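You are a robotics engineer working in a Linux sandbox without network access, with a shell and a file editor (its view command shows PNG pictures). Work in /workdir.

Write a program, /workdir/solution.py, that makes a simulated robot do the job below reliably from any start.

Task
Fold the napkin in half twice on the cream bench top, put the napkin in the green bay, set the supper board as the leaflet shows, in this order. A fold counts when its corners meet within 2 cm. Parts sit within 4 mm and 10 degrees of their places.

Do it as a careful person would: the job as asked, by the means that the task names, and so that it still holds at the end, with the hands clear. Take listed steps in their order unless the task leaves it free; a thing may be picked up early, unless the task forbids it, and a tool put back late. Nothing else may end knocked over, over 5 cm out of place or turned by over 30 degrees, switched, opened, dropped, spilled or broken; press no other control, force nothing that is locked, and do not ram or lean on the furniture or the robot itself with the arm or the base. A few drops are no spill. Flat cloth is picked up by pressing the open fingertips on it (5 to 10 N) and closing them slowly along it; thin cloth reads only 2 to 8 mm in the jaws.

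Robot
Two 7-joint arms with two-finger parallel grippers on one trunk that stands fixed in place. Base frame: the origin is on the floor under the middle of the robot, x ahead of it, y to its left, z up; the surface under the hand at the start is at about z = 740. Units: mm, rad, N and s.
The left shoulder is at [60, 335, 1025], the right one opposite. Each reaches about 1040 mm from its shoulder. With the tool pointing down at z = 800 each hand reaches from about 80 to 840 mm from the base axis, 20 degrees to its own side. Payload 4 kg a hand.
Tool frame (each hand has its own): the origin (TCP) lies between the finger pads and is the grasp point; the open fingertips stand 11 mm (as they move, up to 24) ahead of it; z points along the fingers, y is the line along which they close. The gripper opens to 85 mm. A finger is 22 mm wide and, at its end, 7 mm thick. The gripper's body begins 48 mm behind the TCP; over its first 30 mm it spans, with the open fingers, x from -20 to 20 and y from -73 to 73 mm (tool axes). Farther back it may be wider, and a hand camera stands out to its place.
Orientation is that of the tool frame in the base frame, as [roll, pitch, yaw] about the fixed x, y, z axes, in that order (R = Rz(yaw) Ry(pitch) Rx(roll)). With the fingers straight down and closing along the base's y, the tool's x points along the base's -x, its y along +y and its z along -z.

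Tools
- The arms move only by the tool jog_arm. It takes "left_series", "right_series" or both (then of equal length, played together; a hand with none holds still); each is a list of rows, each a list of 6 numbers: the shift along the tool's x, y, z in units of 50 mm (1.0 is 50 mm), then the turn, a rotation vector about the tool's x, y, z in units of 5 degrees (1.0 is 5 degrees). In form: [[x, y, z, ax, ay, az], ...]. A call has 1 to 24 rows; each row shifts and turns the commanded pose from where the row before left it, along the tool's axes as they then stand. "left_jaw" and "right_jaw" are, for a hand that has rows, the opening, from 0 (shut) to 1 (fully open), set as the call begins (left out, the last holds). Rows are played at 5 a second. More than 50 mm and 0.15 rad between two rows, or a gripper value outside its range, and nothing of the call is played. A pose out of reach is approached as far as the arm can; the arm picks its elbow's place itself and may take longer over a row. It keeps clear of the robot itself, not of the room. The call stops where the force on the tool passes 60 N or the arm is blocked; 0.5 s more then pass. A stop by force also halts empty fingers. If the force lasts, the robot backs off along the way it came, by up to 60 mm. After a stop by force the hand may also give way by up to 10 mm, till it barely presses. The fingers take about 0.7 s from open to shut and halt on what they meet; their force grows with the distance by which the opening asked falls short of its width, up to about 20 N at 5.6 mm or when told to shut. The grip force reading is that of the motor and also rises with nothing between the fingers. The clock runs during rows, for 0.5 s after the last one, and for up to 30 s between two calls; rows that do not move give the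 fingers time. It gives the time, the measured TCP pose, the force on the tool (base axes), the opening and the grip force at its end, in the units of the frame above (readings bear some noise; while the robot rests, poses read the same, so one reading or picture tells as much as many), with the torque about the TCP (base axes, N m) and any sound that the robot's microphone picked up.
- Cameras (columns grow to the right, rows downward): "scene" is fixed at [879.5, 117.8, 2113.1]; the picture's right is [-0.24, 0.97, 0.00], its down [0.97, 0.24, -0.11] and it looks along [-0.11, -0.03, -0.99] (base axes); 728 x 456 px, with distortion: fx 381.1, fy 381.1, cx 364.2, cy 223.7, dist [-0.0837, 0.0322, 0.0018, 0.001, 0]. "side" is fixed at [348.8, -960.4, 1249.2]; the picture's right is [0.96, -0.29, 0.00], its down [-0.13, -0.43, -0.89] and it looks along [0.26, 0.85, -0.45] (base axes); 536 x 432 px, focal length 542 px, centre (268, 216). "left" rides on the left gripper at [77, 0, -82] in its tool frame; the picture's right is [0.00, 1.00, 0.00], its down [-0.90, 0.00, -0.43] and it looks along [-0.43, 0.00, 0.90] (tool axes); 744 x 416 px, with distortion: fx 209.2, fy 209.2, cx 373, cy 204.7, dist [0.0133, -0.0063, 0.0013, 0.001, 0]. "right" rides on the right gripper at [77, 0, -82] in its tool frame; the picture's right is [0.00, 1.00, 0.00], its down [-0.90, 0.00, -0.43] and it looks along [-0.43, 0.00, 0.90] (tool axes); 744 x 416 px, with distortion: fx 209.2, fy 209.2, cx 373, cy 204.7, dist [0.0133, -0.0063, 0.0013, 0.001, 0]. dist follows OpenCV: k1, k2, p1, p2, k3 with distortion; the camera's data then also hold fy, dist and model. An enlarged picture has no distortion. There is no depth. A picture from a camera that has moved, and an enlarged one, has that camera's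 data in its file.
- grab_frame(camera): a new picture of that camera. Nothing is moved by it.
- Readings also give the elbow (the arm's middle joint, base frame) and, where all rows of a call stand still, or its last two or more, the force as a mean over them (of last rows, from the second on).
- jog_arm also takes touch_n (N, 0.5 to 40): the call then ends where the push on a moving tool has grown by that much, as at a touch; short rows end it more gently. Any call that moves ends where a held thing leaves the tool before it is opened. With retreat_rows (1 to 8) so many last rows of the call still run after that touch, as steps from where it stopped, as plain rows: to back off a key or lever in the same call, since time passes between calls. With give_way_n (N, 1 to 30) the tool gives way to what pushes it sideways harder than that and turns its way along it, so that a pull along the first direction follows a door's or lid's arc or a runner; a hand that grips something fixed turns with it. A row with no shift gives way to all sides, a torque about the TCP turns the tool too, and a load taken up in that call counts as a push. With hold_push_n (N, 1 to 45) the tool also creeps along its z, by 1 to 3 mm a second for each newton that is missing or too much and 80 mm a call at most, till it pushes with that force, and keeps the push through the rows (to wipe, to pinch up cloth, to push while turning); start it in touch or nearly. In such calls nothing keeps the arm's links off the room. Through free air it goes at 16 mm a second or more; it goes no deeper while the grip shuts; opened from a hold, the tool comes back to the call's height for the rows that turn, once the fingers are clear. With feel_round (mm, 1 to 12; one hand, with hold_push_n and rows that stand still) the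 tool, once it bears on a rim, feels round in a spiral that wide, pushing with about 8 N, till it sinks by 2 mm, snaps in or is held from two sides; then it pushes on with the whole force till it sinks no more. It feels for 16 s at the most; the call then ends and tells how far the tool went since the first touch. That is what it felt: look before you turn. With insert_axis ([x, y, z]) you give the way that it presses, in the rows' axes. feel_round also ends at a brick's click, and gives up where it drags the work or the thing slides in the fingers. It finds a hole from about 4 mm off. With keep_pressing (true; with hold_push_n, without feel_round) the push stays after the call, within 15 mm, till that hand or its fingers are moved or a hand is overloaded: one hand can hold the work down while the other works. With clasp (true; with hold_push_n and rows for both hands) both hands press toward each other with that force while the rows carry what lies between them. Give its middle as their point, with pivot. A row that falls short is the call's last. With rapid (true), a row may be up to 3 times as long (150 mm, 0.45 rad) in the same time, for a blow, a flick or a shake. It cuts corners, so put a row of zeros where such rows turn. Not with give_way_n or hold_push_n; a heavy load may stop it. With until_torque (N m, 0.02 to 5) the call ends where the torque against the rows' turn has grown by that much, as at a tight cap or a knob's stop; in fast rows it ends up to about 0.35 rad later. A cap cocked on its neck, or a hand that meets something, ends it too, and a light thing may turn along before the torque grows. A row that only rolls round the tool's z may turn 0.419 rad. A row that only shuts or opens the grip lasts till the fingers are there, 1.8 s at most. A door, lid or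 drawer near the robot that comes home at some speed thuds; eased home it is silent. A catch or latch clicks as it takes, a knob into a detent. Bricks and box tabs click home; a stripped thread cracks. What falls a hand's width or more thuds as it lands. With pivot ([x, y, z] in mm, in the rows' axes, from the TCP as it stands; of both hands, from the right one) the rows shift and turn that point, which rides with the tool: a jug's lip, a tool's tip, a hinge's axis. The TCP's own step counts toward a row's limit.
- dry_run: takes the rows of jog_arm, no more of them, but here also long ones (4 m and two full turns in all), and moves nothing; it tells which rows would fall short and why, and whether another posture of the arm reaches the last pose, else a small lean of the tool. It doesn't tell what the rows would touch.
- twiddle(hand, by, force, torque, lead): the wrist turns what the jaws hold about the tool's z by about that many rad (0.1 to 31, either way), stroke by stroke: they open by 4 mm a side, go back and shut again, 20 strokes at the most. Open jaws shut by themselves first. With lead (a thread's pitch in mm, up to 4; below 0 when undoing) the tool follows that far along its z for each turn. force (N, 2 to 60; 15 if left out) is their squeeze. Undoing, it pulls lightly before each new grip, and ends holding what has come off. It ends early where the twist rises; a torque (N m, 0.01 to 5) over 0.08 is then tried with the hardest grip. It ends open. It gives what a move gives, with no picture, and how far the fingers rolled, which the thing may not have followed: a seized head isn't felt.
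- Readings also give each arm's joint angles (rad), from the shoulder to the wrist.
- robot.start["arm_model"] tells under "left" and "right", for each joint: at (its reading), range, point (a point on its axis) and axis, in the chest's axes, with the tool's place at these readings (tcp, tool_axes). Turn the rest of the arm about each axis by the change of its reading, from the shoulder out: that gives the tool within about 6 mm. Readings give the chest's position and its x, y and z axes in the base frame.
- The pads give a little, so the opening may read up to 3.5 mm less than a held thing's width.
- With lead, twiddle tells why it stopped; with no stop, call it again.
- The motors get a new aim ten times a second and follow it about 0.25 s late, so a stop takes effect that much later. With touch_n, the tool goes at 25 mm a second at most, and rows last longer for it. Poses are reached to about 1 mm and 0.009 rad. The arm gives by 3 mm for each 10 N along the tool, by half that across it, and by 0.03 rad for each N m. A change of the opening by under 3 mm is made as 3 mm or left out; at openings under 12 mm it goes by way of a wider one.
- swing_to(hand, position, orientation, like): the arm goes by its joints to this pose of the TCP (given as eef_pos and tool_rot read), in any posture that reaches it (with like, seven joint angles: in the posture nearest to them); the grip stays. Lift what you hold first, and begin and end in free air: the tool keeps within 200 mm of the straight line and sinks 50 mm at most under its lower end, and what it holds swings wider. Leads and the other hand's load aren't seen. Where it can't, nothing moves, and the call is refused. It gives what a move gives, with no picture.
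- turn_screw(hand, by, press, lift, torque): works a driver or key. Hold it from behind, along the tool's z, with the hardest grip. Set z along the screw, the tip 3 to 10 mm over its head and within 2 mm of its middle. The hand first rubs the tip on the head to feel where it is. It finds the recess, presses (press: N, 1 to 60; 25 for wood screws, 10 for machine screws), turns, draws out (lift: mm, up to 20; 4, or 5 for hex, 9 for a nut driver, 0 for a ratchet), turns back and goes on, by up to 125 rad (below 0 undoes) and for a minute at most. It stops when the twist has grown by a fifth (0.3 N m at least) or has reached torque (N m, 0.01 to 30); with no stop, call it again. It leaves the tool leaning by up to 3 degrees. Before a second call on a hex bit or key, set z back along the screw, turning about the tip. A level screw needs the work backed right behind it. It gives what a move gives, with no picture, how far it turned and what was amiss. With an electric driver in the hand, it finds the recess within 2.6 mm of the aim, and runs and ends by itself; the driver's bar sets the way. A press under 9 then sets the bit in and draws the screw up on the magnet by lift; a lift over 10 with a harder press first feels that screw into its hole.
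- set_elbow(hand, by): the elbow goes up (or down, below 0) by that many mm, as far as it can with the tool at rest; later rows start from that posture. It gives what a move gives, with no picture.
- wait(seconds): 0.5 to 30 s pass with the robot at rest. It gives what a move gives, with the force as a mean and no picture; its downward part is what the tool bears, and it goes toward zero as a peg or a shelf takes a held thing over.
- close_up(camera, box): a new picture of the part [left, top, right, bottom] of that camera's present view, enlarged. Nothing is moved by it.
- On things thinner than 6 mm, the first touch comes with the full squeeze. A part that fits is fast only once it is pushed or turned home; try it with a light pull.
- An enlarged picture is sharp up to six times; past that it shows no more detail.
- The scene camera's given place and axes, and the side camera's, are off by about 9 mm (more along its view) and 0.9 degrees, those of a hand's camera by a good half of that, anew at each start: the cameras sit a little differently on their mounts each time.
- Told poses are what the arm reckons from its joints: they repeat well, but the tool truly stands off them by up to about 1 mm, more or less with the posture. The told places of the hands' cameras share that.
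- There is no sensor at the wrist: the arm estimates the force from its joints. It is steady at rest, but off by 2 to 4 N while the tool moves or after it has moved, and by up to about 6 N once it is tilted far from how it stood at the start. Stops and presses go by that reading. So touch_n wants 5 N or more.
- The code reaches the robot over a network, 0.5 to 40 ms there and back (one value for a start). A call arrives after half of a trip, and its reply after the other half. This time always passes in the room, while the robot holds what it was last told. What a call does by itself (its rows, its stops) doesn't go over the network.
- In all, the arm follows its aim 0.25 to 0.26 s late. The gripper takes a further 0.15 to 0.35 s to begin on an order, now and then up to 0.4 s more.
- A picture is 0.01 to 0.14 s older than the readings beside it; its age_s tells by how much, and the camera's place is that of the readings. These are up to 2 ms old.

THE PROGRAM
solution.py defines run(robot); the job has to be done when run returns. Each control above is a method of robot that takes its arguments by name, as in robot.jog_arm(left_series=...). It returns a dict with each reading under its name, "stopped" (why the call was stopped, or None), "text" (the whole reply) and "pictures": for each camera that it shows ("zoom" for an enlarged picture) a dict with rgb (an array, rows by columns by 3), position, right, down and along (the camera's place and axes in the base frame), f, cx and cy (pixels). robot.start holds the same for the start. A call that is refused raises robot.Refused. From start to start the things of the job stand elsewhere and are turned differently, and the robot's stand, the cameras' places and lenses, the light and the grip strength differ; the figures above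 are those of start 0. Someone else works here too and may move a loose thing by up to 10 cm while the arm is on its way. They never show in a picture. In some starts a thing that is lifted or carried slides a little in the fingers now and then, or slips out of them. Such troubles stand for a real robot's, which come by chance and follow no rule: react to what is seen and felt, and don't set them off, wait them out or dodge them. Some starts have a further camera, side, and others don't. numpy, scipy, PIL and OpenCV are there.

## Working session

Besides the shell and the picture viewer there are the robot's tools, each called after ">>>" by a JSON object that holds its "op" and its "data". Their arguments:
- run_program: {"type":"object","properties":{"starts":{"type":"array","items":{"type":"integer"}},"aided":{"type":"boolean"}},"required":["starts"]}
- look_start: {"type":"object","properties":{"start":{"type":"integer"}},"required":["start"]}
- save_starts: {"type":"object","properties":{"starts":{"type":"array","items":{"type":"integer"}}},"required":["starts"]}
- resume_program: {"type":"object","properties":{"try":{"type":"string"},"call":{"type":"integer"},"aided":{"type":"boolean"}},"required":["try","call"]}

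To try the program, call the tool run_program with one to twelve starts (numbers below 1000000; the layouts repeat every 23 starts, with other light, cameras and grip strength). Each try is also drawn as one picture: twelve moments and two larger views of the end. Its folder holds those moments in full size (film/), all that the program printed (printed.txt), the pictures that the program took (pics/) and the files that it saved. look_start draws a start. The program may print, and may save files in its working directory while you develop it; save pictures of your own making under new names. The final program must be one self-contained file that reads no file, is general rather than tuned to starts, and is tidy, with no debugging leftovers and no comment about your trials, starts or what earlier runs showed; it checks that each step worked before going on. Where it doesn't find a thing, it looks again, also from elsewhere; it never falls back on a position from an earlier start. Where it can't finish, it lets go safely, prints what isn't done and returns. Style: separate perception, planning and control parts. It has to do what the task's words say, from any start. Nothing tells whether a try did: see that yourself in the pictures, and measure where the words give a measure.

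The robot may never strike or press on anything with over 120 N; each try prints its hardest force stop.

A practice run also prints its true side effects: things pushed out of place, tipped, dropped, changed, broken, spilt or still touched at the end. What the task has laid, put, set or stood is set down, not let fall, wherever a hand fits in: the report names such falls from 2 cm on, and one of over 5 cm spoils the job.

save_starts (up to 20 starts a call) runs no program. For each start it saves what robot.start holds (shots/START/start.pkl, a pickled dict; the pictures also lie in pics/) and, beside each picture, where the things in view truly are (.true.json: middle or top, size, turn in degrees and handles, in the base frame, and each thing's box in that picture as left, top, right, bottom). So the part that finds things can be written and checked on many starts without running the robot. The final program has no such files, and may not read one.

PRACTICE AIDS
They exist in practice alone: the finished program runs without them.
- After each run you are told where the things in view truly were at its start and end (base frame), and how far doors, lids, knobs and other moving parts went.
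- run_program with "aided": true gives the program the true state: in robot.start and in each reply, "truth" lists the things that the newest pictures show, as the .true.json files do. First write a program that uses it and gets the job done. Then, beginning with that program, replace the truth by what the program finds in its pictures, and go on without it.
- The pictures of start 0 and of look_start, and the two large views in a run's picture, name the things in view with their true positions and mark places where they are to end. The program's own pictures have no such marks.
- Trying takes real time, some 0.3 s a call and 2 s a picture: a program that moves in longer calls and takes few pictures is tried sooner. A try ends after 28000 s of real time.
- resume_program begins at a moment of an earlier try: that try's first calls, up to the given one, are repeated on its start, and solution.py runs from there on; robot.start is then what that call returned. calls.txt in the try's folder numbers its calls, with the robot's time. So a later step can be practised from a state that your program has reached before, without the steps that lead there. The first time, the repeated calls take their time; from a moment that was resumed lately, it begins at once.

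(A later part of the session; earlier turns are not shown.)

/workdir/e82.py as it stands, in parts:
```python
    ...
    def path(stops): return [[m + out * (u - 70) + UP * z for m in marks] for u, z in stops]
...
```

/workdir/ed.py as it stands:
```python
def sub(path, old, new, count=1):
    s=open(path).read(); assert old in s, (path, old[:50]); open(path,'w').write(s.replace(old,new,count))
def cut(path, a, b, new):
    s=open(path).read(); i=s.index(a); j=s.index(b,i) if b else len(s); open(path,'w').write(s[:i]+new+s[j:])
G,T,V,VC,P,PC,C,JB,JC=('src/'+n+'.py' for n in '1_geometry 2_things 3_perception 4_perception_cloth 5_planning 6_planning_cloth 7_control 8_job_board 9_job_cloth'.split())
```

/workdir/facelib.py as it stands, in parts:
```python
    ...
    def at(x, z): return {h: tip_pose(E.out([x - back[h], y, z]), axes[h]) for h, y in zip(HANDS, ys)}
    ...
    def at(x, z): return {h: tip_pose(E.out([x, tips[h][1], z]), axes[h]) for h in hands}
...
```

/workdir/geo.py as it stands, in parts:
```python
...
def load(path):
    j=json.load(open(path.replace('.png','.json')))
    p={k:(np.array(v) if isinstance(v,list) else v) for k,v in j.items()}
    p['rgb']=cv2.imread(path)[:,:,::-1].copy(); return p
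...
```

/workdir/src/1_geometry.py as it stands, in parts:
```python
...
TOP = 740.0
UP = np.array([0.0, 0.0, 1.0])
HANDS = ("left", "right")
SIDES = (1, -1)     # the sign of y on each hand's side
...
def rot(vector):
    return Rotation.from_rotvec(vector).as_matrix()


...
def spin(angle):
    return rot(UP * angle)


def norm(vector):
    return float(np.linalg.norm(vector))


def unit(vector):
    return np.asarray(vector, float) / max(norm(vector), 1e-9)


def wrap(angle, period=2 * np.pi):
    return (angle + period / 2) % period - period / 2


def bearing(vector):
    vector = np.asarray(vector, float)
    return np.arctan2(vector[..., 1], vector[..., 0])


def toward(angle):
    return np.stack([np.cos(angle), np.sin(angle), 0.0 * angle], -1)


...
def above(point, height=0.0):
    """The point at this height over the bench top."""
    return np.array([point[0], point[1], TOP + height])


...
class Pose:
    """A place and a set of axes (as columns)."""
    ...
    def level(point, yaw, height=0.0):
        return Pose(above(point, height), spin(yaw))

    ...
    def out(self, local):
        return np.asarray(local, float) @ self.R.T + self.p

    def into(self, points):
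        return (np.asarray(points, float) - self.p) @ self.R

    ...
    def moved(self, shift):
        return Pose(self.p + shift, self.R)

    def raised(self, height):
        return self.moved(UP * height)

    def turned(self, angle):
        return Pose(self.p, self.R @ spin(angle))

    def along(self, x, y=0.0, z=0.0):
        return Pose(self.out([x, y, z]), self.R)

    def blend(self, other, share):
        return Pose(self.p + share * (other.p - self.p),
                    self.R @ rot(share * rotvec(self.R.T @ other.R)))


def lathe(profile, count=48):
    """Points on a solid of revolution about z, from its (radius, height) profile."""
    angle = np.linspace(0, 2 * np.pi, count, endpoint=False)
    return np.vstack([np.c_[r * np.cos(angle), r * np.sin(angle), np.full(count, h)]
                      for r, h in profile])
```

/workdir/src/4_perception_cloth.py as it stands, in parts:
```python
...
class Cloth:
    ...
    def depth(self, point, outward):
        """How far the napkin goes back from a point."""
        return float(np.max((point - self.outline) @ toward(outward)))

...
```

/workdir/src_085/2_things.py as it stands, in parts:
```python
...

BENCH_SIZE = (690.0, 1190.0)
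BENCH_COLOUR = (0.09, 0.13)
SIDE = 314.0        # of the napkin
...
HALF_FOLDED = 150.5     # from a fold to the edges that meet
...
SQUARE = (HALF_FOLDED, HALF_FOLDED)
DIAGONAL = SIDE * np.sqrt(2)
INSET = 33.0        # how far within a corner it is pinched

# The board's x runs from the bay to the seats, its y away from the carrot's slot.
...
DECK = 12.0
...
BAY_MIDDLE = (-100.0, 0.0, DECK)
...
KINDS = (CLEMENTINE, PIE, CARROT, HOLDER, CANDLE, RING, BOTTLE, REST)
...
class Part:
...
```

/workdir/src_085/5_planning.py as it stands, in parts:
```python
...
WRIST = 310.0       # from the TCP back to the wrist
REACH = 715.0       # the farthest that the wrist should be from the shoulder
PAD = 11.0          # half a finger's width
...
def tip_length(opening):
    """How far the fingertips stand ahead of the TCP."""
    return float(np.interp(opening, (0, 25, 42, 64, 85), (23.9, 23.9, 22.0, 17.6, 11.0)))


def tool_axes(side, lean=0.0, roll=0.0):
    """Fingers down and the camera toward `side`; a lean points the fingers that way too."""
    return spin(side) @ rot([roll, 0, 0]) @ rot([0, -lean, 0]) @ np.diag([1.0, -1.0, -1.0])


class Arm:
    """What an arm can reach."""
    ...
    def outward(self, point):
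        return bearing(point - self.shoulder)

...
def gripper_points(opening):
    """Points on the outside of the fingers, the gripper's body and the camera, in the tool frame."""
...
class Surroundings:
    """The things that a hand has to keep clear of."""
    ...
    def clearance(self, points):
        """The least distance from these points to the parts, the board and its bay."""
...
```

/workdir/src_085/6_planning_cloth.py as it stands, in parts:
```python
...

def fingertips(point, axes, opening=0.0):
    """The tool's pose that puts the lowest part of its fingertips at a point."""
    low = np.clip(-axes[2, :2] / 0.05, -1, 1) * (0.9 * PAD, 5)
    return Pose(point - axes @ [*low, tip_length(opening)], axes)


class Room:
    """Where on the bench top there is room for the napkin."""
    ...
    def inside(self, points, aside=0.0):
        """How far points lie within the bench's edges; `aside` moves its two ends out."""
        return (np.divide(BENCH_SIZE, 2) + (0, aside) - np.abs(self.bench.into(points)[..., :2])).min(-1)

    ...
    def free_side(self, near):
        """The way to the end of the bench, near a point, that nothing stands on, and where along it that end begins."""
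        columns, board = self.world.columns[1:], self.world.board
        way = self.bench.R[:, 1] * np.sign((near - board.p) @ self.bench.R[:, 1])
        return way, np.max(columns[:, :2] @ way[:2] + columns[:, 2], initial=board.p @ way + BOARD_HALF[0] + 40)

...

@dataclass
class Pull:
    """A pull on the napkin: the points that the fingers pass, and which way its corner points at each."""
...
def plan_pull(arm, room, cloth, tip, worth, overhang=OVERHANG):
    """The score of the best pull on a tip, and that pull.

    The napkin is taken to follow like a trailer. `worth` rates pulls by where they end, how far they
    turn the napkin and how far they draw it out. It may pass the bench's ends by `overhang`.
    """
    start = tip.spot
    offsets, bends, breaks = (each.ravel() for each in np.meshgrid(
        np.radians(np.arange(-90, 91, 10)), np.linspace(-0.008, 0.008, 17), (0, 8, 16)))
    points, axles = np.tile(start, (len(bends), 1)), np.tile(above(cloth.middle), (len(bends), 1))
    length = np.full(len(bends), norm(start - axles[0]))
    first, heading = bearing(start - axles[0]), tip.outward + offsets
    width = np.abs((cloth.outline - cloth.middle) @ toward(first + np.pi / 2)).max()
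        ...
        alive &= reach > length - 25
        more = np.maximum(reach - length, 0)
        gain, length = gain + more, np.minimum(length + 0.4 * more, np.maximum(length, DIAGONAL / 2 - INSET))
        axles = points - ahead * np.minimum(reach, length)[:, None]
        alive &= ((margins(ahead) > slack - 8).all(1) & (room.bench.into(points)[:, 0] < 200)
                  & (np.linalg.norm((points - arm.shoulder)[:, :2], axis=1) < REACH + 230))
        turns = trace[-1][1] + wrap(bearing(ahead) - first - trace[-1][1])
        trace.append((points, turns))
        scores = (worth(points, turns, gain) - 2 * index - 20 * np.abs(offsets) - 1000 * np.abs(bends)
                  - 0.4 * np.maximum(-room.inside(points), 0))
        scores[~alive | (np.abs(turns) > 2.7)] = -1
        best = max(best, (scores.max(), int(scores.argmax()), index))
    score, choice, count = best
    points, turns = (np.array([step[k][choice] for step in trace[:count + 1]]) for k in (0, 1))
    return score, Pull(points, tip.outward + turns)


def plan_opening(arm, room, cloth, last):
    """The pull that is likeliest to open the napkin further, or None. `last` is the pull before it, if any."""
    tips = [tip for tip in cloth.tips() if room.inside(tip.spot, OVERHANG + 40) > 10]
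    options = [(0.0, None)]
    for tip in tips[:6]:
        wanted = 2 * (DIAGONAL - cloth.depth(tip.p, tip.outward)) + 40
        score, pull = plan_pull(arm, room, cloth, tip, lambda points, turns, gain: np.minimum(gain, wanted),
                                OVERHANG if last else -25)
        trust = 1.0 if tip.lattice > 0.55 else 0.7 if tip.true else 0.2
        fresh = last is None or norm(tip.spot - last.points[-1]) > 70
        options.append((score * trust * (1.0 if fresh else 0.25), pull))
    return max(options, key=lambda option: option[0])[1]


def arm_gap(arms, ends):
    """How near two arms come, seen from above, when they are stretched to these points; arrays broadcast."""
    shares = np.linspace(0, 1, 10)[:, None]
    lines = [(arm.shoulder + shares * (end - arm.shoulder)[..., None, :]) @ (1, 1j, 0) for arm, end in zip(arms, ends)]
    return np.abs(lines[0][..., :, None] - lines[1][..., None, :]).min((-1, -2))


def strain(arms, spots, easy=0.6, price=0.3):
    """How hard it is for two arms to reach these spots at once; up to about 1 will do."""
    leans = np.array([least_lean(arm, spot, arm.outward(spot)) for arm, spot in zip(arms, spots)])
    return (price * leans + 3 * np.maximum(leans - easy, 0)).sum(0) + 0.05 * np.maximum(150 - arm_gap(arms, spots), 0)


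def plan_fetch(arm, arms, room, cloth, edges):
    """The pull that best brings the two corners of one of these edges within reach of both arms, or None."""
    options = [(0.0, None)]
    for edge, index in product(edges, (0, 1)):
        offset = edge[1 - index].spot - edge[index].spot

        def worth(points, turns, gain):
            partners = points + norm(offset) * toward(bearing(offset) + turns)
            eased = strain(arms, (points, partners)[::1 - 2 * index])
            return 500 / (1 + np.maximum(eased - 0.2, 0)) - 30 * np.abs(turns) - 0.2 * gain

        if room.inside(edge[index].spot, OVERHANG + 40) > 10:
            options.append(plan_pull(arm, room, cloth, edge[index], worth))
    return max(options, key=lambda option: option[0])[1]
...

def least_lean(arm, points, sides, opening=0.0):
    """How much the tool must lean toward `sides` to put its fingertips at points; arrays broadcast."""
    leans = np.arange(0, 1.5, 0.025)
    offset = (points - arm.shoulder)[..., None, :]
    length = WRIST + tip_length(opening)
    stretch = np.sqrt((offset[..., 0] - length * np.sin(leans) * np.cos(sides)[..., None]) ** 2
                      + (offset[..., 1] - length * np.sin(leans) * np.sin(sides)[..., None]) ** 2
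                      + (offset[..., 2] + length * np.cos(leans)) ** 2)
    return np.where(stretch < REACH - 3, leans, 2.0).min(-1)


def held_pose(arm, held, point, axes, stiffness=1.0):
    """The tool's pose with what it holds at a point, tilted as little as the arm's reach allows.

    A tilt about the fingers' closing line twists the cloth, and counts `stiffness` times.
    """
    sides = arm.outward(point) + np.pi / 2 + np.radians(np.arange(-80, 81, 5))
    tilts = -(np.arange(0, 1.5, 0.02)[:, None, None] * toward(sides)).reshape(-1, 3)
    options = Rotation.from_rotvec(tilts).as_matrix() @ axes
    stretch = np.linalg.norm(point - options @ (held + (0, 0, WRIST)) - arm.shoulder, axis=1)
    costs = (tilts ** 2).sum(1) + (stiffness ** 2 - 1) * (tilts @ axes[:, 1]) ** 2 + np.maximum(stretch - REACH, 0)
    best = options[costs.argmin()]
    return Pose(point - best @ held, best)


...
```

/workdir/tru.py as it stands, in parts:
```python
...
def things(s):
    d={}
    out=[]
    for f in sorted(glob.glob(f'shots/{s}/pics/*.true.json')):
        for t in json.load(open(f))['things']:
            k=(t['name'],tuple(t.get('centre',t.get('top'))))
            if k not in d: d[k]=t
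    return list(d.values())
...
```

```bash
cd /workdir && python3 - <<'E'
exec(open('/workdir/ed.py').read())
old=open('src_085/6_planning_cloth.py').read()
def part(a,b): return old[old.index(a):old.index(b)]
new='''# ---------------------------------------------------------------- the napkin: pulling and sliding it

OVERHANG = 110.0    # how far past the bench's end a corner may be drawn
LEG = 170.0         # the longest slide between two looks


'''+part('def fingertips','@dataclass\nclass Pull')+part('def least_lean','def held_pose')+'''def held_pose(arm, held, point, axes):
    """The tool's pose with what it holds at a point, tilted as little as the arm's reach allows."""
    sides = arm.outward(point) + np.pi / 2 + np.radians(np.arange(-80, 81, 5))
    tilts = -(np.arange(0, 1.5, 0.02)[:, None, None] * toward(sides)).reshape(-1, 3)
    options = Rotation.from_rotvec(tilts).as_matrix() @ axes
    stretch = np.linalg.norm(point - options @ (held + (0, 0, WRIST)) - arm.shoulder, axis=1)
    best = options[np.argmin((tilts ** 2).sum(1) + np.maximum(stretch - REACH, 0))]
    return Pose(point - best @ held, best)


'''+part('@dataclass\nclass Pull','def plan_opening')+'''def plan_opening(arm, room, cloth, last):
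    """The pull that is likeliest to open the napkin further, or None. `last` is the pull before it, if any.

    One that ends away from the robot is preferred, for the hem that trails then faces the front edge.
    """
    tips = [tip for tip in cloth.tips() if room.inside(tip.spot, OVERHANG + 40) > 10]
    options = [(0.0, None)]
    for tip in tips[:6]:
        wanted = 2 * (DIAGONAL - cloth.depth(tip.p, tip.outward)) + 40

        def worth(turns, gain):
            return np.minimum(gain, wanted) * (1 + 0.2 * np.cos(tip.outward + turns - room.bench.yaw))

        score, pull = plan_pull(arm, room, cloth, tip, worth, OVERHANG if last else -25)
        trust = 1.0 if tip.lattice > 0.55 else 0.7 if tip.true else 0.2
        fresh = last is None or norm(tip.spot - last.points[-1]) > 70
        options.append((score * trust * (1.0 if fresh else 0.25), pull))
    return max(options, key=lambda option: option[0])[1]


def plan_peel(arm, hem, opening):
    """The pinch on the top layer at a hem, and the tool poses that draw that layer back off the one beneath."""
    spot, inward = above(hem.frame.out([26, 0, 0])), hem.frame.R[:, 0]
    side = arm.outward(spot) + wrap(hem.frame.yaw - arm.outward(spot), np.pi)
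    pinch = fingertips(spot, tool_axes(side, float(least_lean(arm, spot, np.array(side), opening))))
    stops = ((10, 35), (60, 75), (130, 85), (190, 50), (215, 22))
    return pinch.raised(3), [held_pose(arm, pinch.into(spot), spot + run * inward + height * UP, pinch.R) for run, height in stops]


def shove_poses(arm, frames, opening):
    """Tool poses that press on the cloth and take it along through these frames."""
    points = np.array([frame.p for frame in frames])
    turns = np.unwrap([frame.yaw for frame in frames])
    options = [arm.outward(points.mean(0)) + offset + turns - turns.mean() for offset in np.radians([0, 20, -20, 40, -40])]
    sides = min(options, key=lambda each: least_lean(arm, points, each, opening).max())
    lean = least_lean(arm, points, sides, opening).max()
    return [fingertips(point, tool_axes(side, lean), opening) for point, side in zip(points, sides)]


def between(*frames):
    """Frames at short steps along the way through these."""
    return [frames[0]] + [first.blend(second, share) for first, second in zip(frames, frames[1:]) for share in np.arange(1, 6) / 5]


def strain(arm, points):
    """The lean that it takes an arm to press on the farthest of these points."""
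    return float(least_lean(arm, points, arm.outward(points)).max())


def distances(hem, goal):
    """How far a hem's corners are from their places, if it is to lie in a frame."""
    return np.linalg.norm(hem.corners() - hem.at(goal).corners(), axis=1)


def plan_slide(arms, hem, goal):
    """One slide that takes a whole hem toward a frame.

    Returns the frames that each pressing hand goes through, and the hem as it should then lie. Both
    hands slide a corner each if they reach; else one draws a corner, and the other corner trails.
    """
    aim = hem.frame.blend(goal, min(1.0, LEG / max(distances(hem, goal).max(), 1.0)))
    ways = {hand: [frame.along(48, side * (hem.half - 25 + 0.6 * index)) for index, frame in enumerate(between(hem.frame, aim))]
            for hand, side in zip(HANDS, SIDES)}
    if (max(strain(arms[hand], np.array([frame.p for frame in way])) for hand, way in ways.items()) < 0.75
            and abs(wrap(hem.frame.yaw - goal.yaw)) < 1.2):
        return ways, hem.at(aim)
    corners, goals, options = hem.corners(), hem.at(goal.along(55)).corners(), []
    for hand, index, turn, length in product(HANDS, (0, 1), np.radians(np.arange(-30, 111, 10)), np.arange(50, LEG + 1, 30)):
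        side, ends = SIDES[index], corners.copy()
        shift = length * toward(hem.frame.yaw + side * (np.pi / 2 + turn))
        for _ in range(8):
            ends[index] += shift / 8
            ends[1 - index] = ends[index] + 2 * hem.half * unit(ends[1 - index] - ends[index])
        start, after = hem.frame.along(35, side * (hem.half - 30)), Hem.between(*ends)
        end = after.frame.along(35, side * (hem.half - 30))
        cost = (np.linalg.norm(ends - goals, axis=1).sum() + 300 * max(0.0, strain(arms[hand], np.array([start.p, end.p])) - 0.4)
                + 5 * np.maximum(30 - goal.into(ends)[:, 0], 0).sum() + 5 * np.maximum(np.abs(goal.into(ends)[:, 1]) - np.maximum(
                    np.abs(goal.into(corners)[:, 1]), hem.half), 0).sum())
        options.append((cost, {hand: between(start, end)}, after))
    return min(options, key=lambda option: option[0])[1:]


# ---------------------------------------------------------------- the napkin: holding it by both faces

LIP = 25.0          # how far a hem is made to hang over the bench's front edge
APEX = 38.0         # and the corner of the folded napkin
NEAREST = 295.0     # the nearest that the wrist should come to the shoulder
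PLATE = ((50.0, 0.0), (118.0, 455.0))   # middle and half sizes of the plate that the arms stand on, level with the bench

# Stops of the fingertips: x from the front edge, height, and the tilt that is wished for.
TAKING = ((-50, -14), (-10, -14), (7, -14), (3, -4))
HANGING = ((0, 50, 0.3), (-10, 150, 0.5), (-30, 325, 1.2))
LAYING = ((-30, 235, 1.2), (50, 230, 1.2), (130, 195, 1.0), (220, 160, 0.75), (205, 130, 0.7), (150, 115, 0.7), (100, 75, 0.7))
RAISING = ((150, 130, 0.7), (130, 240, 0.8), (50, 325, 1.0), (-30, 325, 1.2))
# The same, with x from where the fingertips end.
LANDING = ((15, 42, 0.7), (0, 28, 0.7), (3, 18, 0.7))
LEAVING = ((-37, 32, 0.7), (-52, 130, 0.7))
BEDDING = ((220, 260, 0.8), (220, 195, 0.8), (185, 172, 0.8), (135, 148, 0.8), (85, 112, 0.8), (38, 65, 0.8), (10, 34, 0.8), (0, 22, 0.8))


@dataclass
class Clamp:
    """A hand's hold on both faces of the cloth, in a level frame whose x axis points into the cloth.

    The fingers stand at `y`, swung about their closing line. They tilt about the frame's y axis alone.
    """
    hand: str
    arm: Arm
    y: float
    swing: float
    tilt: float     # as it takes hold

    @property
    def back(self):
        """How far the middle of the fingertips stays behind a stop's x, so that their corner does."""
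        return 3 + PAD * abs(np.sin(self.swing))

    def pose(self, frame, x, height, tilt=None):
        inner = -SIDES[HANDS.index(self.hand)]
        axes = (frame.R @ rot([0, self.tilt if tilt is None else tilt, 0]) @ spin(self.swing)
                @ np.array([[0, 0, 1], [inner, 0, 0], [0, inner, 0]]))
        return Pose(frame.out([x - self.back, self.y, height]) - tip_length(0) * axes[:, 2], axes)

    def tilts(self, frame, stops):
        """The tilts nearest to those wished for that the arm reaches with its gripper off the surface, and their cost."""
        x, height, wish = np.array(stops, float).T[..., None]
        tilts, length = np.arange(0.1, 1.35, 0.025), WRIST + tip_length(0)
        ahead, down = np.cos(self.swing) * np.cos(tilts), np.cos(self.swing) * np.sin(tilts)
        shoulder = frame.into(self.arm.shoulder)
        stretch = np.sqrt((x - self.back - length * ahead - shoulder[0]) ** 2 + (height + length * down - shoulder[2]) ** 2
                          + (self.y - length * np.sin(self.swing) - shoulder[1]) ** 2)
        sunk = 68 * np.cos(tilts) - 72 * down - height + 4
        costs = 0.3 * np.abs(tilts - wish) + 0.05 * outside(stretch, NEAREST, REACH - 5) + 0.5 * np.maximum(sunk, 0)
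        return tilts[costs.argmin(1)], costs.min(1).sum()

    def poses(self, frame, stops):
        return [self.pose(frame, x, height, tilt) for (x, height, _), tilt in zip(stops, self.tilts(frame, stops)[0])]

    def width(self):
        """How far the hand's camera stands out toward the other hand."""
        return 100 * np.cos(self.swing) - 96 * abs(np.sin(self.swing))


def outside(values, low, high):
    return np.maximum(np.maximum(low - values, values - high), 0)


def taking_cost(arms, room, clamp, frame):
    """How awkward it is to take hold at the front edge: for the arm's reach, the robot's body and what stands beside the bench."""
    wrist = lathe([(46, z) for z in range(-120, -361, -40)], 8)
    poses = [clamp.pose(frame, x, height) for x, height in TAKING[:3:2]]
    points = np.vstack([pose.out(np.vstack([gripper_points(54), wrist])) for pose in poses])
    plate = np.maximum((np.abs(points[:, :2] - PLATE[0]) - PLATE[1]).max(1), points[:, 2] - TOP)
    bases = [np.linalg.norm((points - arm.shoulder)[:, :2], axis=1).min() - 50 for arm in arms.values()]
    beside = np.maximum(BENCH_SIZE[1] / 2 - np.abs(room.bench.into(points)[:, 1]), points[:, 2] - TOP)
    stretch = np.array([clamp.arm.stretch(pose) for pose in poses])
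    return (0.1 * outside(np.array([plate.min(), beside.min(), *bases]), 18, np.inf).sum()
            + 0.05 * outside(stretch, NEAREST, REACH).sum() + 1.2 * (clamp.tilt - 0.25) + 0.6 * clamp.swing ** 2)


def clamp_options(arms, room, frame, hand, reach):
    """The ways for a hand to take hold of cloth that ends so far to its side of a frame, each with its cost."""
    side = SIDES[HANDS.index(hand)]
    for swing, tilt in product(np.arange(0.1, 1.01, 0.1), (0.25, 0.4, 0.55, 0.7)):
        clamp = Clamp(hand, arms[hand], side * max(reach - 15 - 12 * swing, 0), -side * swing, tilt)
        yield taking_cost(arms, room, clamp, frame), clamp


def plan_clamps(arms, room, frame, half):
    """The cost of folding from a hem that overhangs the front edge at a frame, and each hand's hold for that."""
    stops = HANGING + LAYING + tuple((x + 45, height, tilt) for x, height, tilt in LANDING)
    options = [[(cost + clamp.tilts(frame, stops)[1], clamp) for cost, clamp in clamp_options(arms, room, frame, hand, half)]
               for hand in HANDS]
    return min(((left[0] + right[0] + 0.1 * max(0.0, 18 + left[1].width() + right[1].width() - left[1].y + right[1].y),
                 (left[1], right[1])) for left, right in product(*options)), key=lambda option: option[0])


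def stations(room, front, near, half):
    """The frames on the front edge, at the bench's free end, with this much room to each side."""
    way, limit = room.free_side(near)
    first = limit - front.p @ way + half + 25
    last = (room.bench.p - front.p) @ way + BENCH_SIZE[1] / 2 - half
    return [front.moved(way * shift) for shift in np.arange(first, max(last, first + 1), 20)]


def plan_station(arms, room, front, near, half):
    """The frame on the front edge from which a hem of this half length is best folded."""
    frames = stations(room, front, near, half)
    costs = [plan_clamps(arms, room, frame, half)[0] + max(0.0, 0.3 - 0.2 * index) + norm(frame.p - near) / 1500
             for index, frame in enumerate(frames)]
    DBG("  station", half, front.into(frames[np.argmin(costs)].p)[1].round(), np.round(costs, 1).tolist())
    return frames[np.argmin(costs)]


@dataclass
class Delivery:
    """How the folded napkin goes to the bay. Both frames are where its open corner is held, with x along its diagonal."""
    clamp: Clamp
    station: Pose
    bed: Pose

    def way(self, station):
        """The tool's poses from the front edge to the bay's floor."""
        top = BEDDING[0][1] + DECK
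        start, end = station.along(30), self.bed.along(BEDDING[0][0], 0, -DECK)
        carry = [pose for frame in between(start, end)[:-1] for pose in self.clamp.poses(frame, [(0, top, 0.8)])]
        return self.clamp.poses(station, HANGING[:2]) + carry + self.clamp.poses(self.bed, BEDDING)


def plan_delivery(arms, room, front, near):
    """The hand, the hold and the diagonal of the bay by which the folded napkin is best laid there."""
    world, options = room.world, []
    bay = Pose.level(world.board.out(BAY_MIDDLE), world.board.yaw, DECK)
    beds = [bay.turned(np.pi / 4 + turn * np.pi / 2).along(APEX - SQUARE_DIAGONAL / 2 + 3) for turn in range(4)]
    for hand, station in product(HANDS, stations(room, front, near, SQUARE_DIAGONAL / 2 + 15)[::2]):
        for cost, clamp in clamp_options(arms, room, station, hand, 0):
            cost += clamp.tilts(station, HANGING[:2] + ((30, 272, 0.8),))[1] + norm(station.p - near) / 1500
            options += [(cost + clamp.tilts(bed, BEDDING + LEAVING)[1] + 0.2 * abs(wrap(bed.yaw - front.yaw)) ** 2,
                         Delivery(clamp, station, bed)) for bed in beds]

    def crowding(plan):
        points = np.vstack([pose.out(gripper_points(16)[12:]) for pose in plan.clamp.poses(plan.bed, BEDDING[-1:] + LEAVING[:1])])
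        return 0.1 * max(0.0, 10 - world.clearance(points))

    options.sort(key=lambda option: option[0])
    cost, plan = min(((cost + crowding(plan), plan) for cost, plan in options[:400]), key=lambda option: option[0])
    DBG("  delivery", plan.clamp.hand, round(cost, 2), "crowd", round(crowding(plan), 2), round(plan.clamp.swing, 1), plan.clamp.tilt, front.into(plan.station.p)[1].round(), round(np.degrees(wrap(plan.bed.yaw - front.yaw))), np.round(plan.clamp.tilts(plan.bed, BEDDING)[0], 2).tolist())
    return plan


'''
new=new.replace('''    The napkin is taken to follow like a trailer. `worth` rates pulls by where they end, how far they
    turn the napkin and how far they draw it out. It may pass the bench's ends by `overhang`.''','''    The napkin is taken to follow like a trailer. `worth` rates pulls by how far they turn the napkin
    and how far they draw it out. It may pass the bench's ends by `overhang`.''').replace('worth(points, turns, gain)','worth(turns, gain)')
open(PC,'w').write(new)
sub(T,'DIAGONAL = SIDE * np.sqrt(2)\n','DIAGONAL = SIDE * np.sqrt(2)\nSQUARE_DIAGONAL = HALF_FOLDED * np.sqrt(2)\n')
sub(T,'BENCH_SIZE = (690.0, 1190.0)','BENCH_SIZE = (700.0, 1200.0)')
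E
cat > t36.py <<'E'
import glob,pickle,time,sys
src=''.join(open(f).read() for f in sorted(glob.glob('src/[1-6]*.py')))
def DBG(*a): print(*a)
exec(compile(src,'src','exec'))
from tru import things
np.set_printoptions(precision=2,suppress=True,legacy='1.25')
def setup(s):
    st=pickle.load(open(f'shots/{s}/start.pkl','rb')); th=things(s)
    arms={h:Arm(st['arm_model'][h],np.array(st['chest position'])) for h in HANDS}
    b=[t for t in th if t['name']=='cream bench top'][0]; bench=Pose.level(b['top'],np.radians(b['yaw']+90))
    bd=[t for t in th if t['name']=='supper board'][0]; bay=[t for t in th if 'bay' in t['name']][0]
    c=lambda t: np.array(t.get('centre',t.get('top')),float)
    board=Pose.level(c(bd),bearing(c(bd)-c(bay)))
    parts=[Part(k,Pose.level(c(t),np.radians(t.get('yaw',0)))) for t in th for k in KINDS if k.name==t['name']]
    return arms,Room(Surroundings(bench,board,parts)),bench.along(-350),bench
if __name__=='__main__':
  for s in map(int,sys.argv[1:]):
    arms,room,front,bench=setup(s); t=time.time(); print('==',s,[front.into(a.shoulder)[:2].round() for a in arms.values()])
    for half in (157,75):
        f=plan_station(arms,room,front,front.out([150,330,0]),half); cost,cl=plan_clamps(arms,room,f,half)
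        print('   ',round(cost,2),[(round(c.swing,1),c.tilt,round(taking_cost(arms,room,c,f),2),np.round(c.tilts(f,HANGING+LAYING)[0],1).tolist()) for c in cl])
    plan_delivery(arms,room,front,front.out([100,300,0])); print('   t',round(time.time()-t,1))
E
python3 t36.py 0 2 3 7 10 15 9 1 20 5 19
```

```text
== 0 [array([-430.,  205.]), array([-431., -466.])]
  station 157 305.0 [0.6, 0.4, 0.3, 0.3, 0.4, 0.4, 0.5, 1.8, 2.3]
    0.23 [(-0.1, 0.25, 0.01, [0.3, 0.5, 1.2, 1.2, 1.2, 1.0, 0.7, 0.7, 0.7, 0.7]), (0.2, 0.4, 0.2, [0.3, 0.5, 1.2, 1.2, 1.2, 1.0, 0.7, 0.7, 0.7, 0.7])]
  station 75 303.0 [1.0, 0.7, 0.6, 0.6, 0.6, 0.6, 0.6, 0.6, 0.6, 0.7, 0.8, 1.1, 2.7, 4.6, 7.5, 13.9, 21.9, 33.5]
    0.5 [(-0.5, 0.25, 0.15, [0.3, 0.5, 1.2, 1.2, 1.2, 1.0, 0.7, 0.7, 0.7, 0.7]), (0.5, 0.4, 0.33, [0.3, 0.5, 1.2, 1.2, 1.2, 1.0, 0.7, 0.7, 0.7, 0.7])]
  delivery left 1.68 crowd 1.42 -0.1 0.25 469.0 -45 [0.8, 0.8, 0.8, 0.8, 0.8, 0.8, 0.8, 0.8]
   t 1.3
== 2 [array([-431.,  305.]), array([-433., -365.])]
  station 157 380.0 [0.7, 0.5, 0.4, 0.4, 0.4, 0.4, 1.3, 1.6, 3.5]
    0.25 [(-0.1, 0.25, 0.01, [0.3, 0.6, 1.2, 1.2, 1.2, 1.0, 0.7, 0.7, 0.7, 0.7]), (0.2, 0.4, 0.2, [0.3, 0.5, 1.2, 1.2, 1.2, 1.0, 0.7, 0.7, 0.7, 0.7])]
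  station 75 318.0 [1.1, 0.9, 0.7, 0.7, 0.7, 0.6, 0.6, 0.6, 0.6, 0.6, 0.7, 0.8, 0.7, 0.8, 1.4, 2.2, 5.2]
    0.5 [(-0.6, 0.25, 0.22, [0.3, 0.5, 1.2, 1.2, 1.2, 1.0, 0.7, 0.7, 0.7, 0.7]), (0.4, 0.4, 0.28, [0.3, 0.5, 1.2, 1.2, 1.2, 1.0, 0.7, 0.7, 0.7, 0.7])]
  delivery right 1.91 crowd 1.51 0.2 0.4 245.0 -45 [0.8, 0.8, 0.8, 0.8, 0.8, 0.8, 0.8, 0.8]
   t 1.3
== 3 [array([-430.,  356.]), array([-432., -315.])]
  station 157 366.0 [0.9, 0.7, 0.6, 0.6, 0.6, 2.0, 2.6]
    0.46 [(-0.3, 0.4, 0.23, [0.3, 0.6, 1.2, 1.2, 1.2, 1.0, 0.7, 0.7, 0.7, 0.7]), (0.1, 0.4, 0.19, [0.3, 0.5, 1.2, 1.2, 1.2, 1.0, 0.7, 0.7, 0.7, 0.7])]
  station 75 324.0 [1.1, 1.1, 0.9, 0.9, 0.8, 0.7, 0.8, 0.8, 0.8, 0.8, 0.8, 0.9, 1.0, 2.2, 2.8, 4.1]
    0.57 [(-0.6, 0.25, 0.22, [0.3, 0.7, 1.2, 1.2, 1.2, 1.0, 0.7, 0.7, 0.7, 0.7]), (0.4, 0.4, 0.28, [0.3, 0.5, 1.2, 1.2, 1.2, 1.0, 0.7, 0.7, 0.7, 0.7])]
  delivery right 1.79 crowd 1.42 0.1 0.4 271.0 -45 [0.8, 0.8, 0.8, 0.8, 0.8, 0.8, 0.8, 0.8]
   t 1.2
== 7 [array([-429.,  405.]), array([-433., -264.])]
  station 157 297.0 [1.2, 0.9, 0.8, 0.8, 0.9, 0.9, 1.9, 2.6, 2.5, 4.2]
    0.65 [(-0.6, 0.4, 0.4, [0.3, 0.7, 1.2, 1.2, 1.2, 1.0, 0.7, 0.7, 0.7, 0.7]), (0.1, 0.4, 0.19, [0.3, 0.5, 1.2, 1.2, 1.2, 1.0, 0.7, 0.7, 0.7, 0.7])]
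  station 75 395.0 [1.4, 1.2, 1.2, 1.1, 1.1, 1.0, 1.0, 0.9, 0.9, 0.9, 0.9, 0.8, 1.0, 1.2, 1.9, 2.9, 3.0, 4.3]
    0.71 [(-0.6, 0.4, 0.4, [0.3, 0.6, 1.2, 1.2, 1.2, 1.0, 0.7, 0.7, 0.7, 0.7]), (0.4, 0.4, 0.28, [0.3, 0.5, 1.2, 1.2, 1.2, 1.0, 0.7, 0.7, 0.7, 0.7])]
  delivery right 1.79 crowd 1.42 0.1 0.4 301.0 -45 [0.8, 0.8, 0.8, 0.8, 0.8, 0.8, 0.8, 0.8]
   t 1.4Traceback (most recent call last):
  File "/workdir/t36.py", line 18, in <module>
    arms,room,front,bench=setup(s); t=time.time(); print('==',s,[front.into(a.shoulder)[:2].round() for a in arms.values()])
                          ~~~~~^^^
  File "/workdir/t36.py", line 11, in setup
    bd=[t for t in th if t['name']=='supper board'][0]; bay=[t for t in th if 'bay' in t['name']][0]
       ~~~~~~~~~~~~~~~~~~~~~~~~~~~~~~~~~~~~~~~~~~~~^^^
IndexError: list index out of range
```

```bash
cd /workdir && cat tru.py; python3 - <<'E'
import sys; sys.path.insert(0,'/workdir')
from tru import things
print([(t['name']) for t in things(10)]); print([t for t in things(0) if 'board' in t['name'] or 'bay' in t['name']])
exec(open('/workdir/ed.py').read())
sub(PC,'(38, 65, 0.8), (10, 34, 0.8), (0, 22, 0.8))','(38, 65, 0.9), (10, 34, 0.9), (0, 22, 0.9))')
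sub(PC,'LEAVING = ((-37, 32, 0.7), (-52, 130, 0.7))\n','LEAVING = ((-37, 32, 0.7), (-52, 130, 0.7))\n')
sub(PC,'(0, 22, 0.9))\n','(0, 22, 0.9))\nQUITTING = ((-32, 48, 0.9), (-45, 130, 0.9))\n')
sub(PC,'BEDDING + LEAVING','BEDDING + QUITTING'); sub(PC,'BEDDING[-1:] + LEAVING[:1]','BEDDING[-1:] + QUITTING[:1]')
E
```

```text
import json,glob,pickle,sys
def things(s):
    d={}
    out=[]
    for f in sorted(glob.glob(f'shots/{s}/pics/*.true.json')):
        for t in json.load(open(f))['things']:
            k=(t['name'],tuple(t.get('centre',t.get('top'))))
            if k not in d: d[k]=t
    return list(d.values())
if __name__=='__main__':
  for s in range(30):
    st=pickle.load(open(f'shots/{s}/start.pkl','rb'))
    T=things(s)
    print(s,list(st['pictures']),st['left_eef_pos'],st['right_eef_pos'],st['chest position'],[round(x) for x in st['pictures']['scene']['position']])
    print('   ','; '.join(f"{t['name']} {[int(x) for x in t.get('centre',t.get('top'))]}"+(f" y{int(t['yaw'])}" if t['name'] in('supper board','carrot','cream bench top') else '')+(f" open{t['lies_open']}" if t['name']=='napkin' else '')  for t in sorted(T,key=lambda t:t['name'])))
['napkin', 'cream bench top', 'green bay', 'milk bottle', 'candle holder', 'clementine', 'mince pie', 'mince pie', 'candle', 'candle ring', 'carrot', 'candle rest']
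[{'name': 'green bay', 'top': [730.0, 60.0, 752.0], 'size': [194.0, 194.0], 'yaw': -90.0}, {'name': 'supper board', 'centre': [730.0, -40.0, 753.0], 'size': [410.0, 216.0, 26.0], 'yaw': -90.0, 'tilt': 0, 'foot_top_z': [740.0, 766.0], 'box': [127, 223, 340, 307]}]
```

```bash
cd /workdir && python3 - <<'E'
exec(open('/workdir/ed.py').read())
sub('t36.py',"""bd=[t for t in th if t['name']=='supper board'][0]; bay""","""bd=([t for t in th if t['name']=='supper board']+[0])[0]; bay""")
sub('t36.py',"    board=Pose.level(c(bd)","    bd=bd or {'centre':c(bay)+100*bench.R[:,1]*(1 if s%23 in (10,15) else -1)}\n    board=Pose.level(c(bd)")
E
python3 t36.py 0 2 10 15 9 1 20 5 19
```

```text
== 0 [array([-430.,  205.]), array([-431., -466.])]
  station 157 305.0 [0.6, 0.4, 0.3, 0.3, 0.4, 0.4, 0.5, 1.8, 2.3]
    0.23 [(-0.1, 0.25, 0.01, [0.3, 0.5, 1.2, 1.2, 1.2, 1.0, 0.7, 0.7, 0.7, 0.7]), (0.2, 0.4, 0.2, [0.3, 0.5, 1.2, 1.2, 1.2, 1.0, 0.7, 0.7, 0.7, 0.7])]
  station 75 303.0 [1.0, 0.7, 0.6, 0.6, 0.6, 0.6, 0.6, 0.6, 0.6, 0.7, 0.8, 1.1, 2.7, 4.6, 7.5, 13.9, 21.9, 33.5]
    0.5 [(-0.5, 0.25, 0.15, [0.3, 0.5, 1.2, 1.2, 1.2, 1.0, 0.7, 0.7, 0.7, 0.7]), (0.5, 0.4, 0.33, [0.3, 0.5, 1.2, 1.2, 1.2, 1.0, 0.7, 0.7, 0.7, 0.7])]
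  delivery left 1.45 crowd 1.19 -0.1 0.25 469.0 -45 [0.8, 0.8, 0.8, 0.8, 0.8, 0.9, 0.9, 0.9]
   t 1.4
== 2 [array([-431.,  305.]), array([-433., -365.])]
  station 157 380.0 [0.7, 0.5, 0.4, 0.4, 0.4, 0.4, 1.3, 1.6, 3.5]
    0.25 [(-0.1, 0.25, 0.01, [0.3, 0.6, 1.2, 1.2, 1.2, 1.0, 0.7, 0.7, 0.7, 0.7]), (0.2, 0.4, 0.2, [0.3, 0.5, 1.2, 1.2, 1.2, 1.0, 0.7, 0.7, 0.7, 0.7])]
  station 75 318.0 [1.1, 0.9, 0.7, 0.7, 0.7, 0.6, 0.6, 0.6, 0.6, 0.6, 0.7, 0.8, 0.7, 0.8, 1.4, 2.2, 5.2]
    0.5 [(-0.6, 0.25, 0.22, [0.3, 0.5, 1.2, 1.2, 1.2, 1.0, 0.7, 0.7, 0.7, 0.7]), (0.4, 0.4, 0.28, [0.3, 0.5, 1.2, 1.2, 1.2, 1.0, 0.7, 0.7, 0.7, 0.7])]
  delivery right 1.7 crowd 1.29 0.2 0.4 245.0 -45 [0.8, 0.8, 0.8, 0.8, 0.8, 0.9, 0.9, 0.9]
   t 1.3
== 10 [array([-431.,  305.]), array([-433., -365.])]
  station 157 385.0 [0.8, 0.6, 0.4, 0.4, 0.4, 0.4, 0.4, 0.3, 1.6, 2.1]
    0.24 [(-0.1, 0.25, 0.01, [0.3, 0.6, 1.2, 1.2, 1.2, 1.0, 0.7, 0.7, 0.7, 0.7]), (0.2, 0.4, 0.2, [0.3, 0.5, 1.2, 1.2, 1.2, 1.0, 0.7, 0.7, 0.7, 0.7])]
  station 75 343.0 [1.2, 0.9, 0.8, 0.7, 0.7, 0.7, 0.7, 0.6, 0.6, 0.6, 0.6, 0.6, 0.7, 0.8, 0.8, 0.8, 1.9, 2.5, 5.9]
    0.5 [(-0.5, 0.25, 0.15, [0.3, 0.5, 1.2, 1.2, 1.2, 1.0, 0.7, 0.7, 0.7, 0.7]), (0.5, 0.4, 0.33, [0.3, 0.5, 1.2, 1.2, 1.2, 1.0, 0.7, 0.7, 0.7, 0.7])]
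  delivery right 1.59 crowd 1.19 0.1 0.4 209.0 45 [0.8, 0.8, 0.8, 0.8, 0.8, 0.9, 0.9, 0.9]
   t 1.4
== 15 [array([-434.,  204.]), array([-430., -465.])]
  station 157 340.0 [0.6, 0.4, 0.4, 0.4, 0.4, 1.4, 1.8, 3.7]
    0.26 [(-0.1, 0.25, 0.01, [0.3, 0.5, 1.2, 1.2, 1.2, 1.0, 0.7, 0.7, 0.7, 0.7]), (0.3, 0.4, 0.23, [0.3, 0.5, 1.2, 1.2, 1.2, 1.0, 0.7, 0.7, 0.7, 0.7])]
  station 75 298.0 [0.9, 0.7, 0.6, 0.6, 0.6, 0.6, 0.6, 0.7, 0.7, 0.9, 2.2, 4.0, 6.5, 11.5, 19.7, 30.2]
    0.5 [(-0.5, 0.25, 0.15, [0.3, 0.5, 1.2, 1.2, 1.2, 1.0, 0.7, 0.7, 0.7, 0.7]), (0.5, 0.4, 0.33, [0.3, 0.5, 1.2, 1.2, 1.2, 1.0, 0.7, 0.7, 0.7, 0.7])]
  delivery left 1.69 crowd 1.19 -0.1 0.25 464.0 -50 [0.47, 0.52, 0.7, 0.8, 0.8, 0.9, 0.9, 0.9]
   t 1.2
== 9 [array([-431.,  205.]), array([-431., -465.])]
  station 157 323.0 [0.6, 0.4, 0.3, 0.4, 0.4, 0.4, 1.8, 2.0]
    0.24 [(-0.1, 0.25, 0.01, [0.3, 0.5, 1.2, 1.2, 1.2, 1.0, 0.7, 0.7, 0.7, 0.7]), (0.3, 0.4, 0.23, [0.3, 0.5, 1.2, 1.2, 1.2, 1.0, 0.7, 0.7, 0.7, 0.7])]
  station 75 301.0 [0.9, 0.7, 0.6, 0.6, 0.6, 0.6, 0.6, 0.6, 0.7, 0.7, 1.0, 2.5, 4.3, 7.1, 13.0, 21.1, 32.2]
    0.5 [(-0.5, 0.25, 0.15, [0.3, 0.5, 1.2, 1.2, 1.2, 1.0, 0.7, 0.7, 0.7, 0.7]), (0.5, 0.4, 0.33, [0.3, 0.5, 1.2, 1.2, 1.2, 1.0, 0.7, 0.7, 0.7, 0.7])]
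  delivery left 1.44 crowd 1.19 -0.1 0.25 447.0 -45 [0.8, 0.8, 0.8, 0.8, 0.8, 0.9, 0.9, 0.9]
   t 1.1
== 1 [array([-211.,  165.]), array([-681., -311.])]
  station 157 257.0 [5.5, 7.7, 8.3, 9.3, 10.8, 11.3, 12.9, 15.3, 16.5, 18.5]
    5.07 [(-0.3, 0.25, 0.07, [0.3, 0.5, 1.2, 1.2, 1.2, 1.0, 0.7, 0.7, 0.7, 0.7]), (0.9, 0.7, 4.54, [0.4, 0.5, 1.2, 1.2, 1.2, 1.0, 0.2, 0.4, 0.7, 0.7])]
  station 75 175.0 [8.1, 9.1, 9.2, 10.1, 11.4, 11.8, 13.4, 15.0, 15.3, 15.8, 16.8, 18.5, 20.0, 22.7, 27.0, 33.1, 39.6, 47.0]
    7.63 [(-1.0, 0.4, 2.53, [0.4, 0.5, 1.2, 1.2, 1.2, 1.0, 0.7, 0.7, 0.7, 0.7]), (0.9, 0.7, 4.54, [0.4, 0.5, 1.2, 1.2, 1.2, 1.0, 0.2, 0.4, 0.7, 0.7])]
  delivery left 1.36 crowd 1.02 -0.1 0.25 422.0 -45 [0.8, 0.8, 0.8, 0.8, 0.8, 0.9, 0.92, 0.97]
   t 1.2
== 20 [array([-211.,  116.]), array([-681., -360.])]
  station 157 257.0 [9.4, 9.9, 10.8, 12.2, 13.9, 15.0, 15.1, 16.4, 18.8, 21.4]
    9.02 [(-0.1, 0.25, 0.01, [0.3, 0.5, 1.2, 1.2, 1.2, 1.0, 0.7, 0.7, 0.7, 0.7]), (0.7, 0.7, 8.8, [0.4, 0.5, 1.2, 1.2, 1.2, 0.9, 0.4, 0.5, 0.7, 0.7])]
  station 75 175.0 [10.4, 10.6, 11.4, 12.7, 14.4, 15.2, 15.2, 15.8, 17.7, 18.6, 21.0, 24.5, 29.1, 34.2, 40.9, 48.4, 56.6, 67.5]
    9.93 [(-0.9, 0.55, 0.85, [0.4, 0.5, 1.2, 1.2, 1.2, 1.0, 0.7, 0.7, 0.7, 0.7]), (0.7, 0.7, 8.8, [0.4, 0.5, 1.2, 1.2, 1.2, 0.9, 0.4, 0.5, 0.7, 0.7])]
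  delivery left 1.3 crowd 0.97 -0.1 0.25 382.0 -45 [0.8, 0.8, 0.8, 0.8, 0.8, 0.9, 0.95, 1.0]
   t 1.2
== 5 [array([-731.,  251.]), array([-266., -226.])]
  station 157 296.0 [0.5, 0.3, 0.2, 0.3, 0.3, 0.4, 0.4, 1.1, 1.9, 4.1]
    0.13 [(-0.1, 0.25, 0.01, [0.3, 0.5, 1.2, 1.2, 1.1, 0.9, 0.6, 0.7, 0.7, 0.7]), (0.1, 0.25, 0.01, [0.3, 0.5, 1.2, 1.2, 1.2, 1.0, 0.7, 0.7, 0.7, 0.7])]
  station 75 354.0 [2.2, 1.6, 1.2, 1.1, 1.1, 0.8, 0.7, 0.7, 0.7, 0.6, 0.7, 0.7, 0.8, 0.8, 0.9, 1.1, 2.3, 4.0]
    0.54 [(-0.1, 0.25, 0.01, [0.3, 0.5, 1.2, 1.2, 1.1, 0.9, 0.6, 0.7, 0.7, 0.7]), (0.8, 0.25, 0.38, [0.4, 0.6, 1.2, 1.2, 1.2, 1.0, 0.7, 0.7, 0.7, 0.7])]
  delivery right 1.39 crowd 1.19 0.1 0.25 301.0 -45 [0.8, 0.8, 0.8, 0.8, 0.8, 0.9, 0.9, 0.9]
   t 1.3
== 19 [array([-681.,  252.]), array([-217., -225.])]
  station 157 340.0 [0.4, 0.2, 0.1, 0.1, 0.2, 1.1, 1.6, 3.3]
    0.02 [(-0.1, 0.25, 0.01, [0.3, 0.5, 1.2, 1.2, 1.2, 1.0, 0.7, 0.7, 0.7, 0.7]), (0.1, 0.25, 0.01, [0.3, 0.5, 1.2, 1.2, 1.2, 1.0, 0.7, 0.7, 0.7, 0.7])]
  station 75 338.0 [1.1, 0.8, 0.5, 0.5, 0.6, 0.6, 0.5, 0.5, 0.5, 0.6, 0.6, 0.6, 0.6, 1.2, 2.0, 3.6]
    0.36 [(-0.4, 0.25, 0.1, [0.3, 0.5, 1.2, 1.2, 1.2, 1.0, 0.6, 0.7, 0.7, 0.7]), (0.6, 0.25, 0.22, [0.3, 0.5, 1.2, 1.2, 1.2, 1.0, 0.7, 0.7, 0.7, 0.7])]
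  delivery right 1.39 crowd 1.14 0.1 0.25 304.0 45 [0.8, 0.8, 0.8, 0.8, 0.8, 0.9, 0.9, 0.92]
   t 1.2
```

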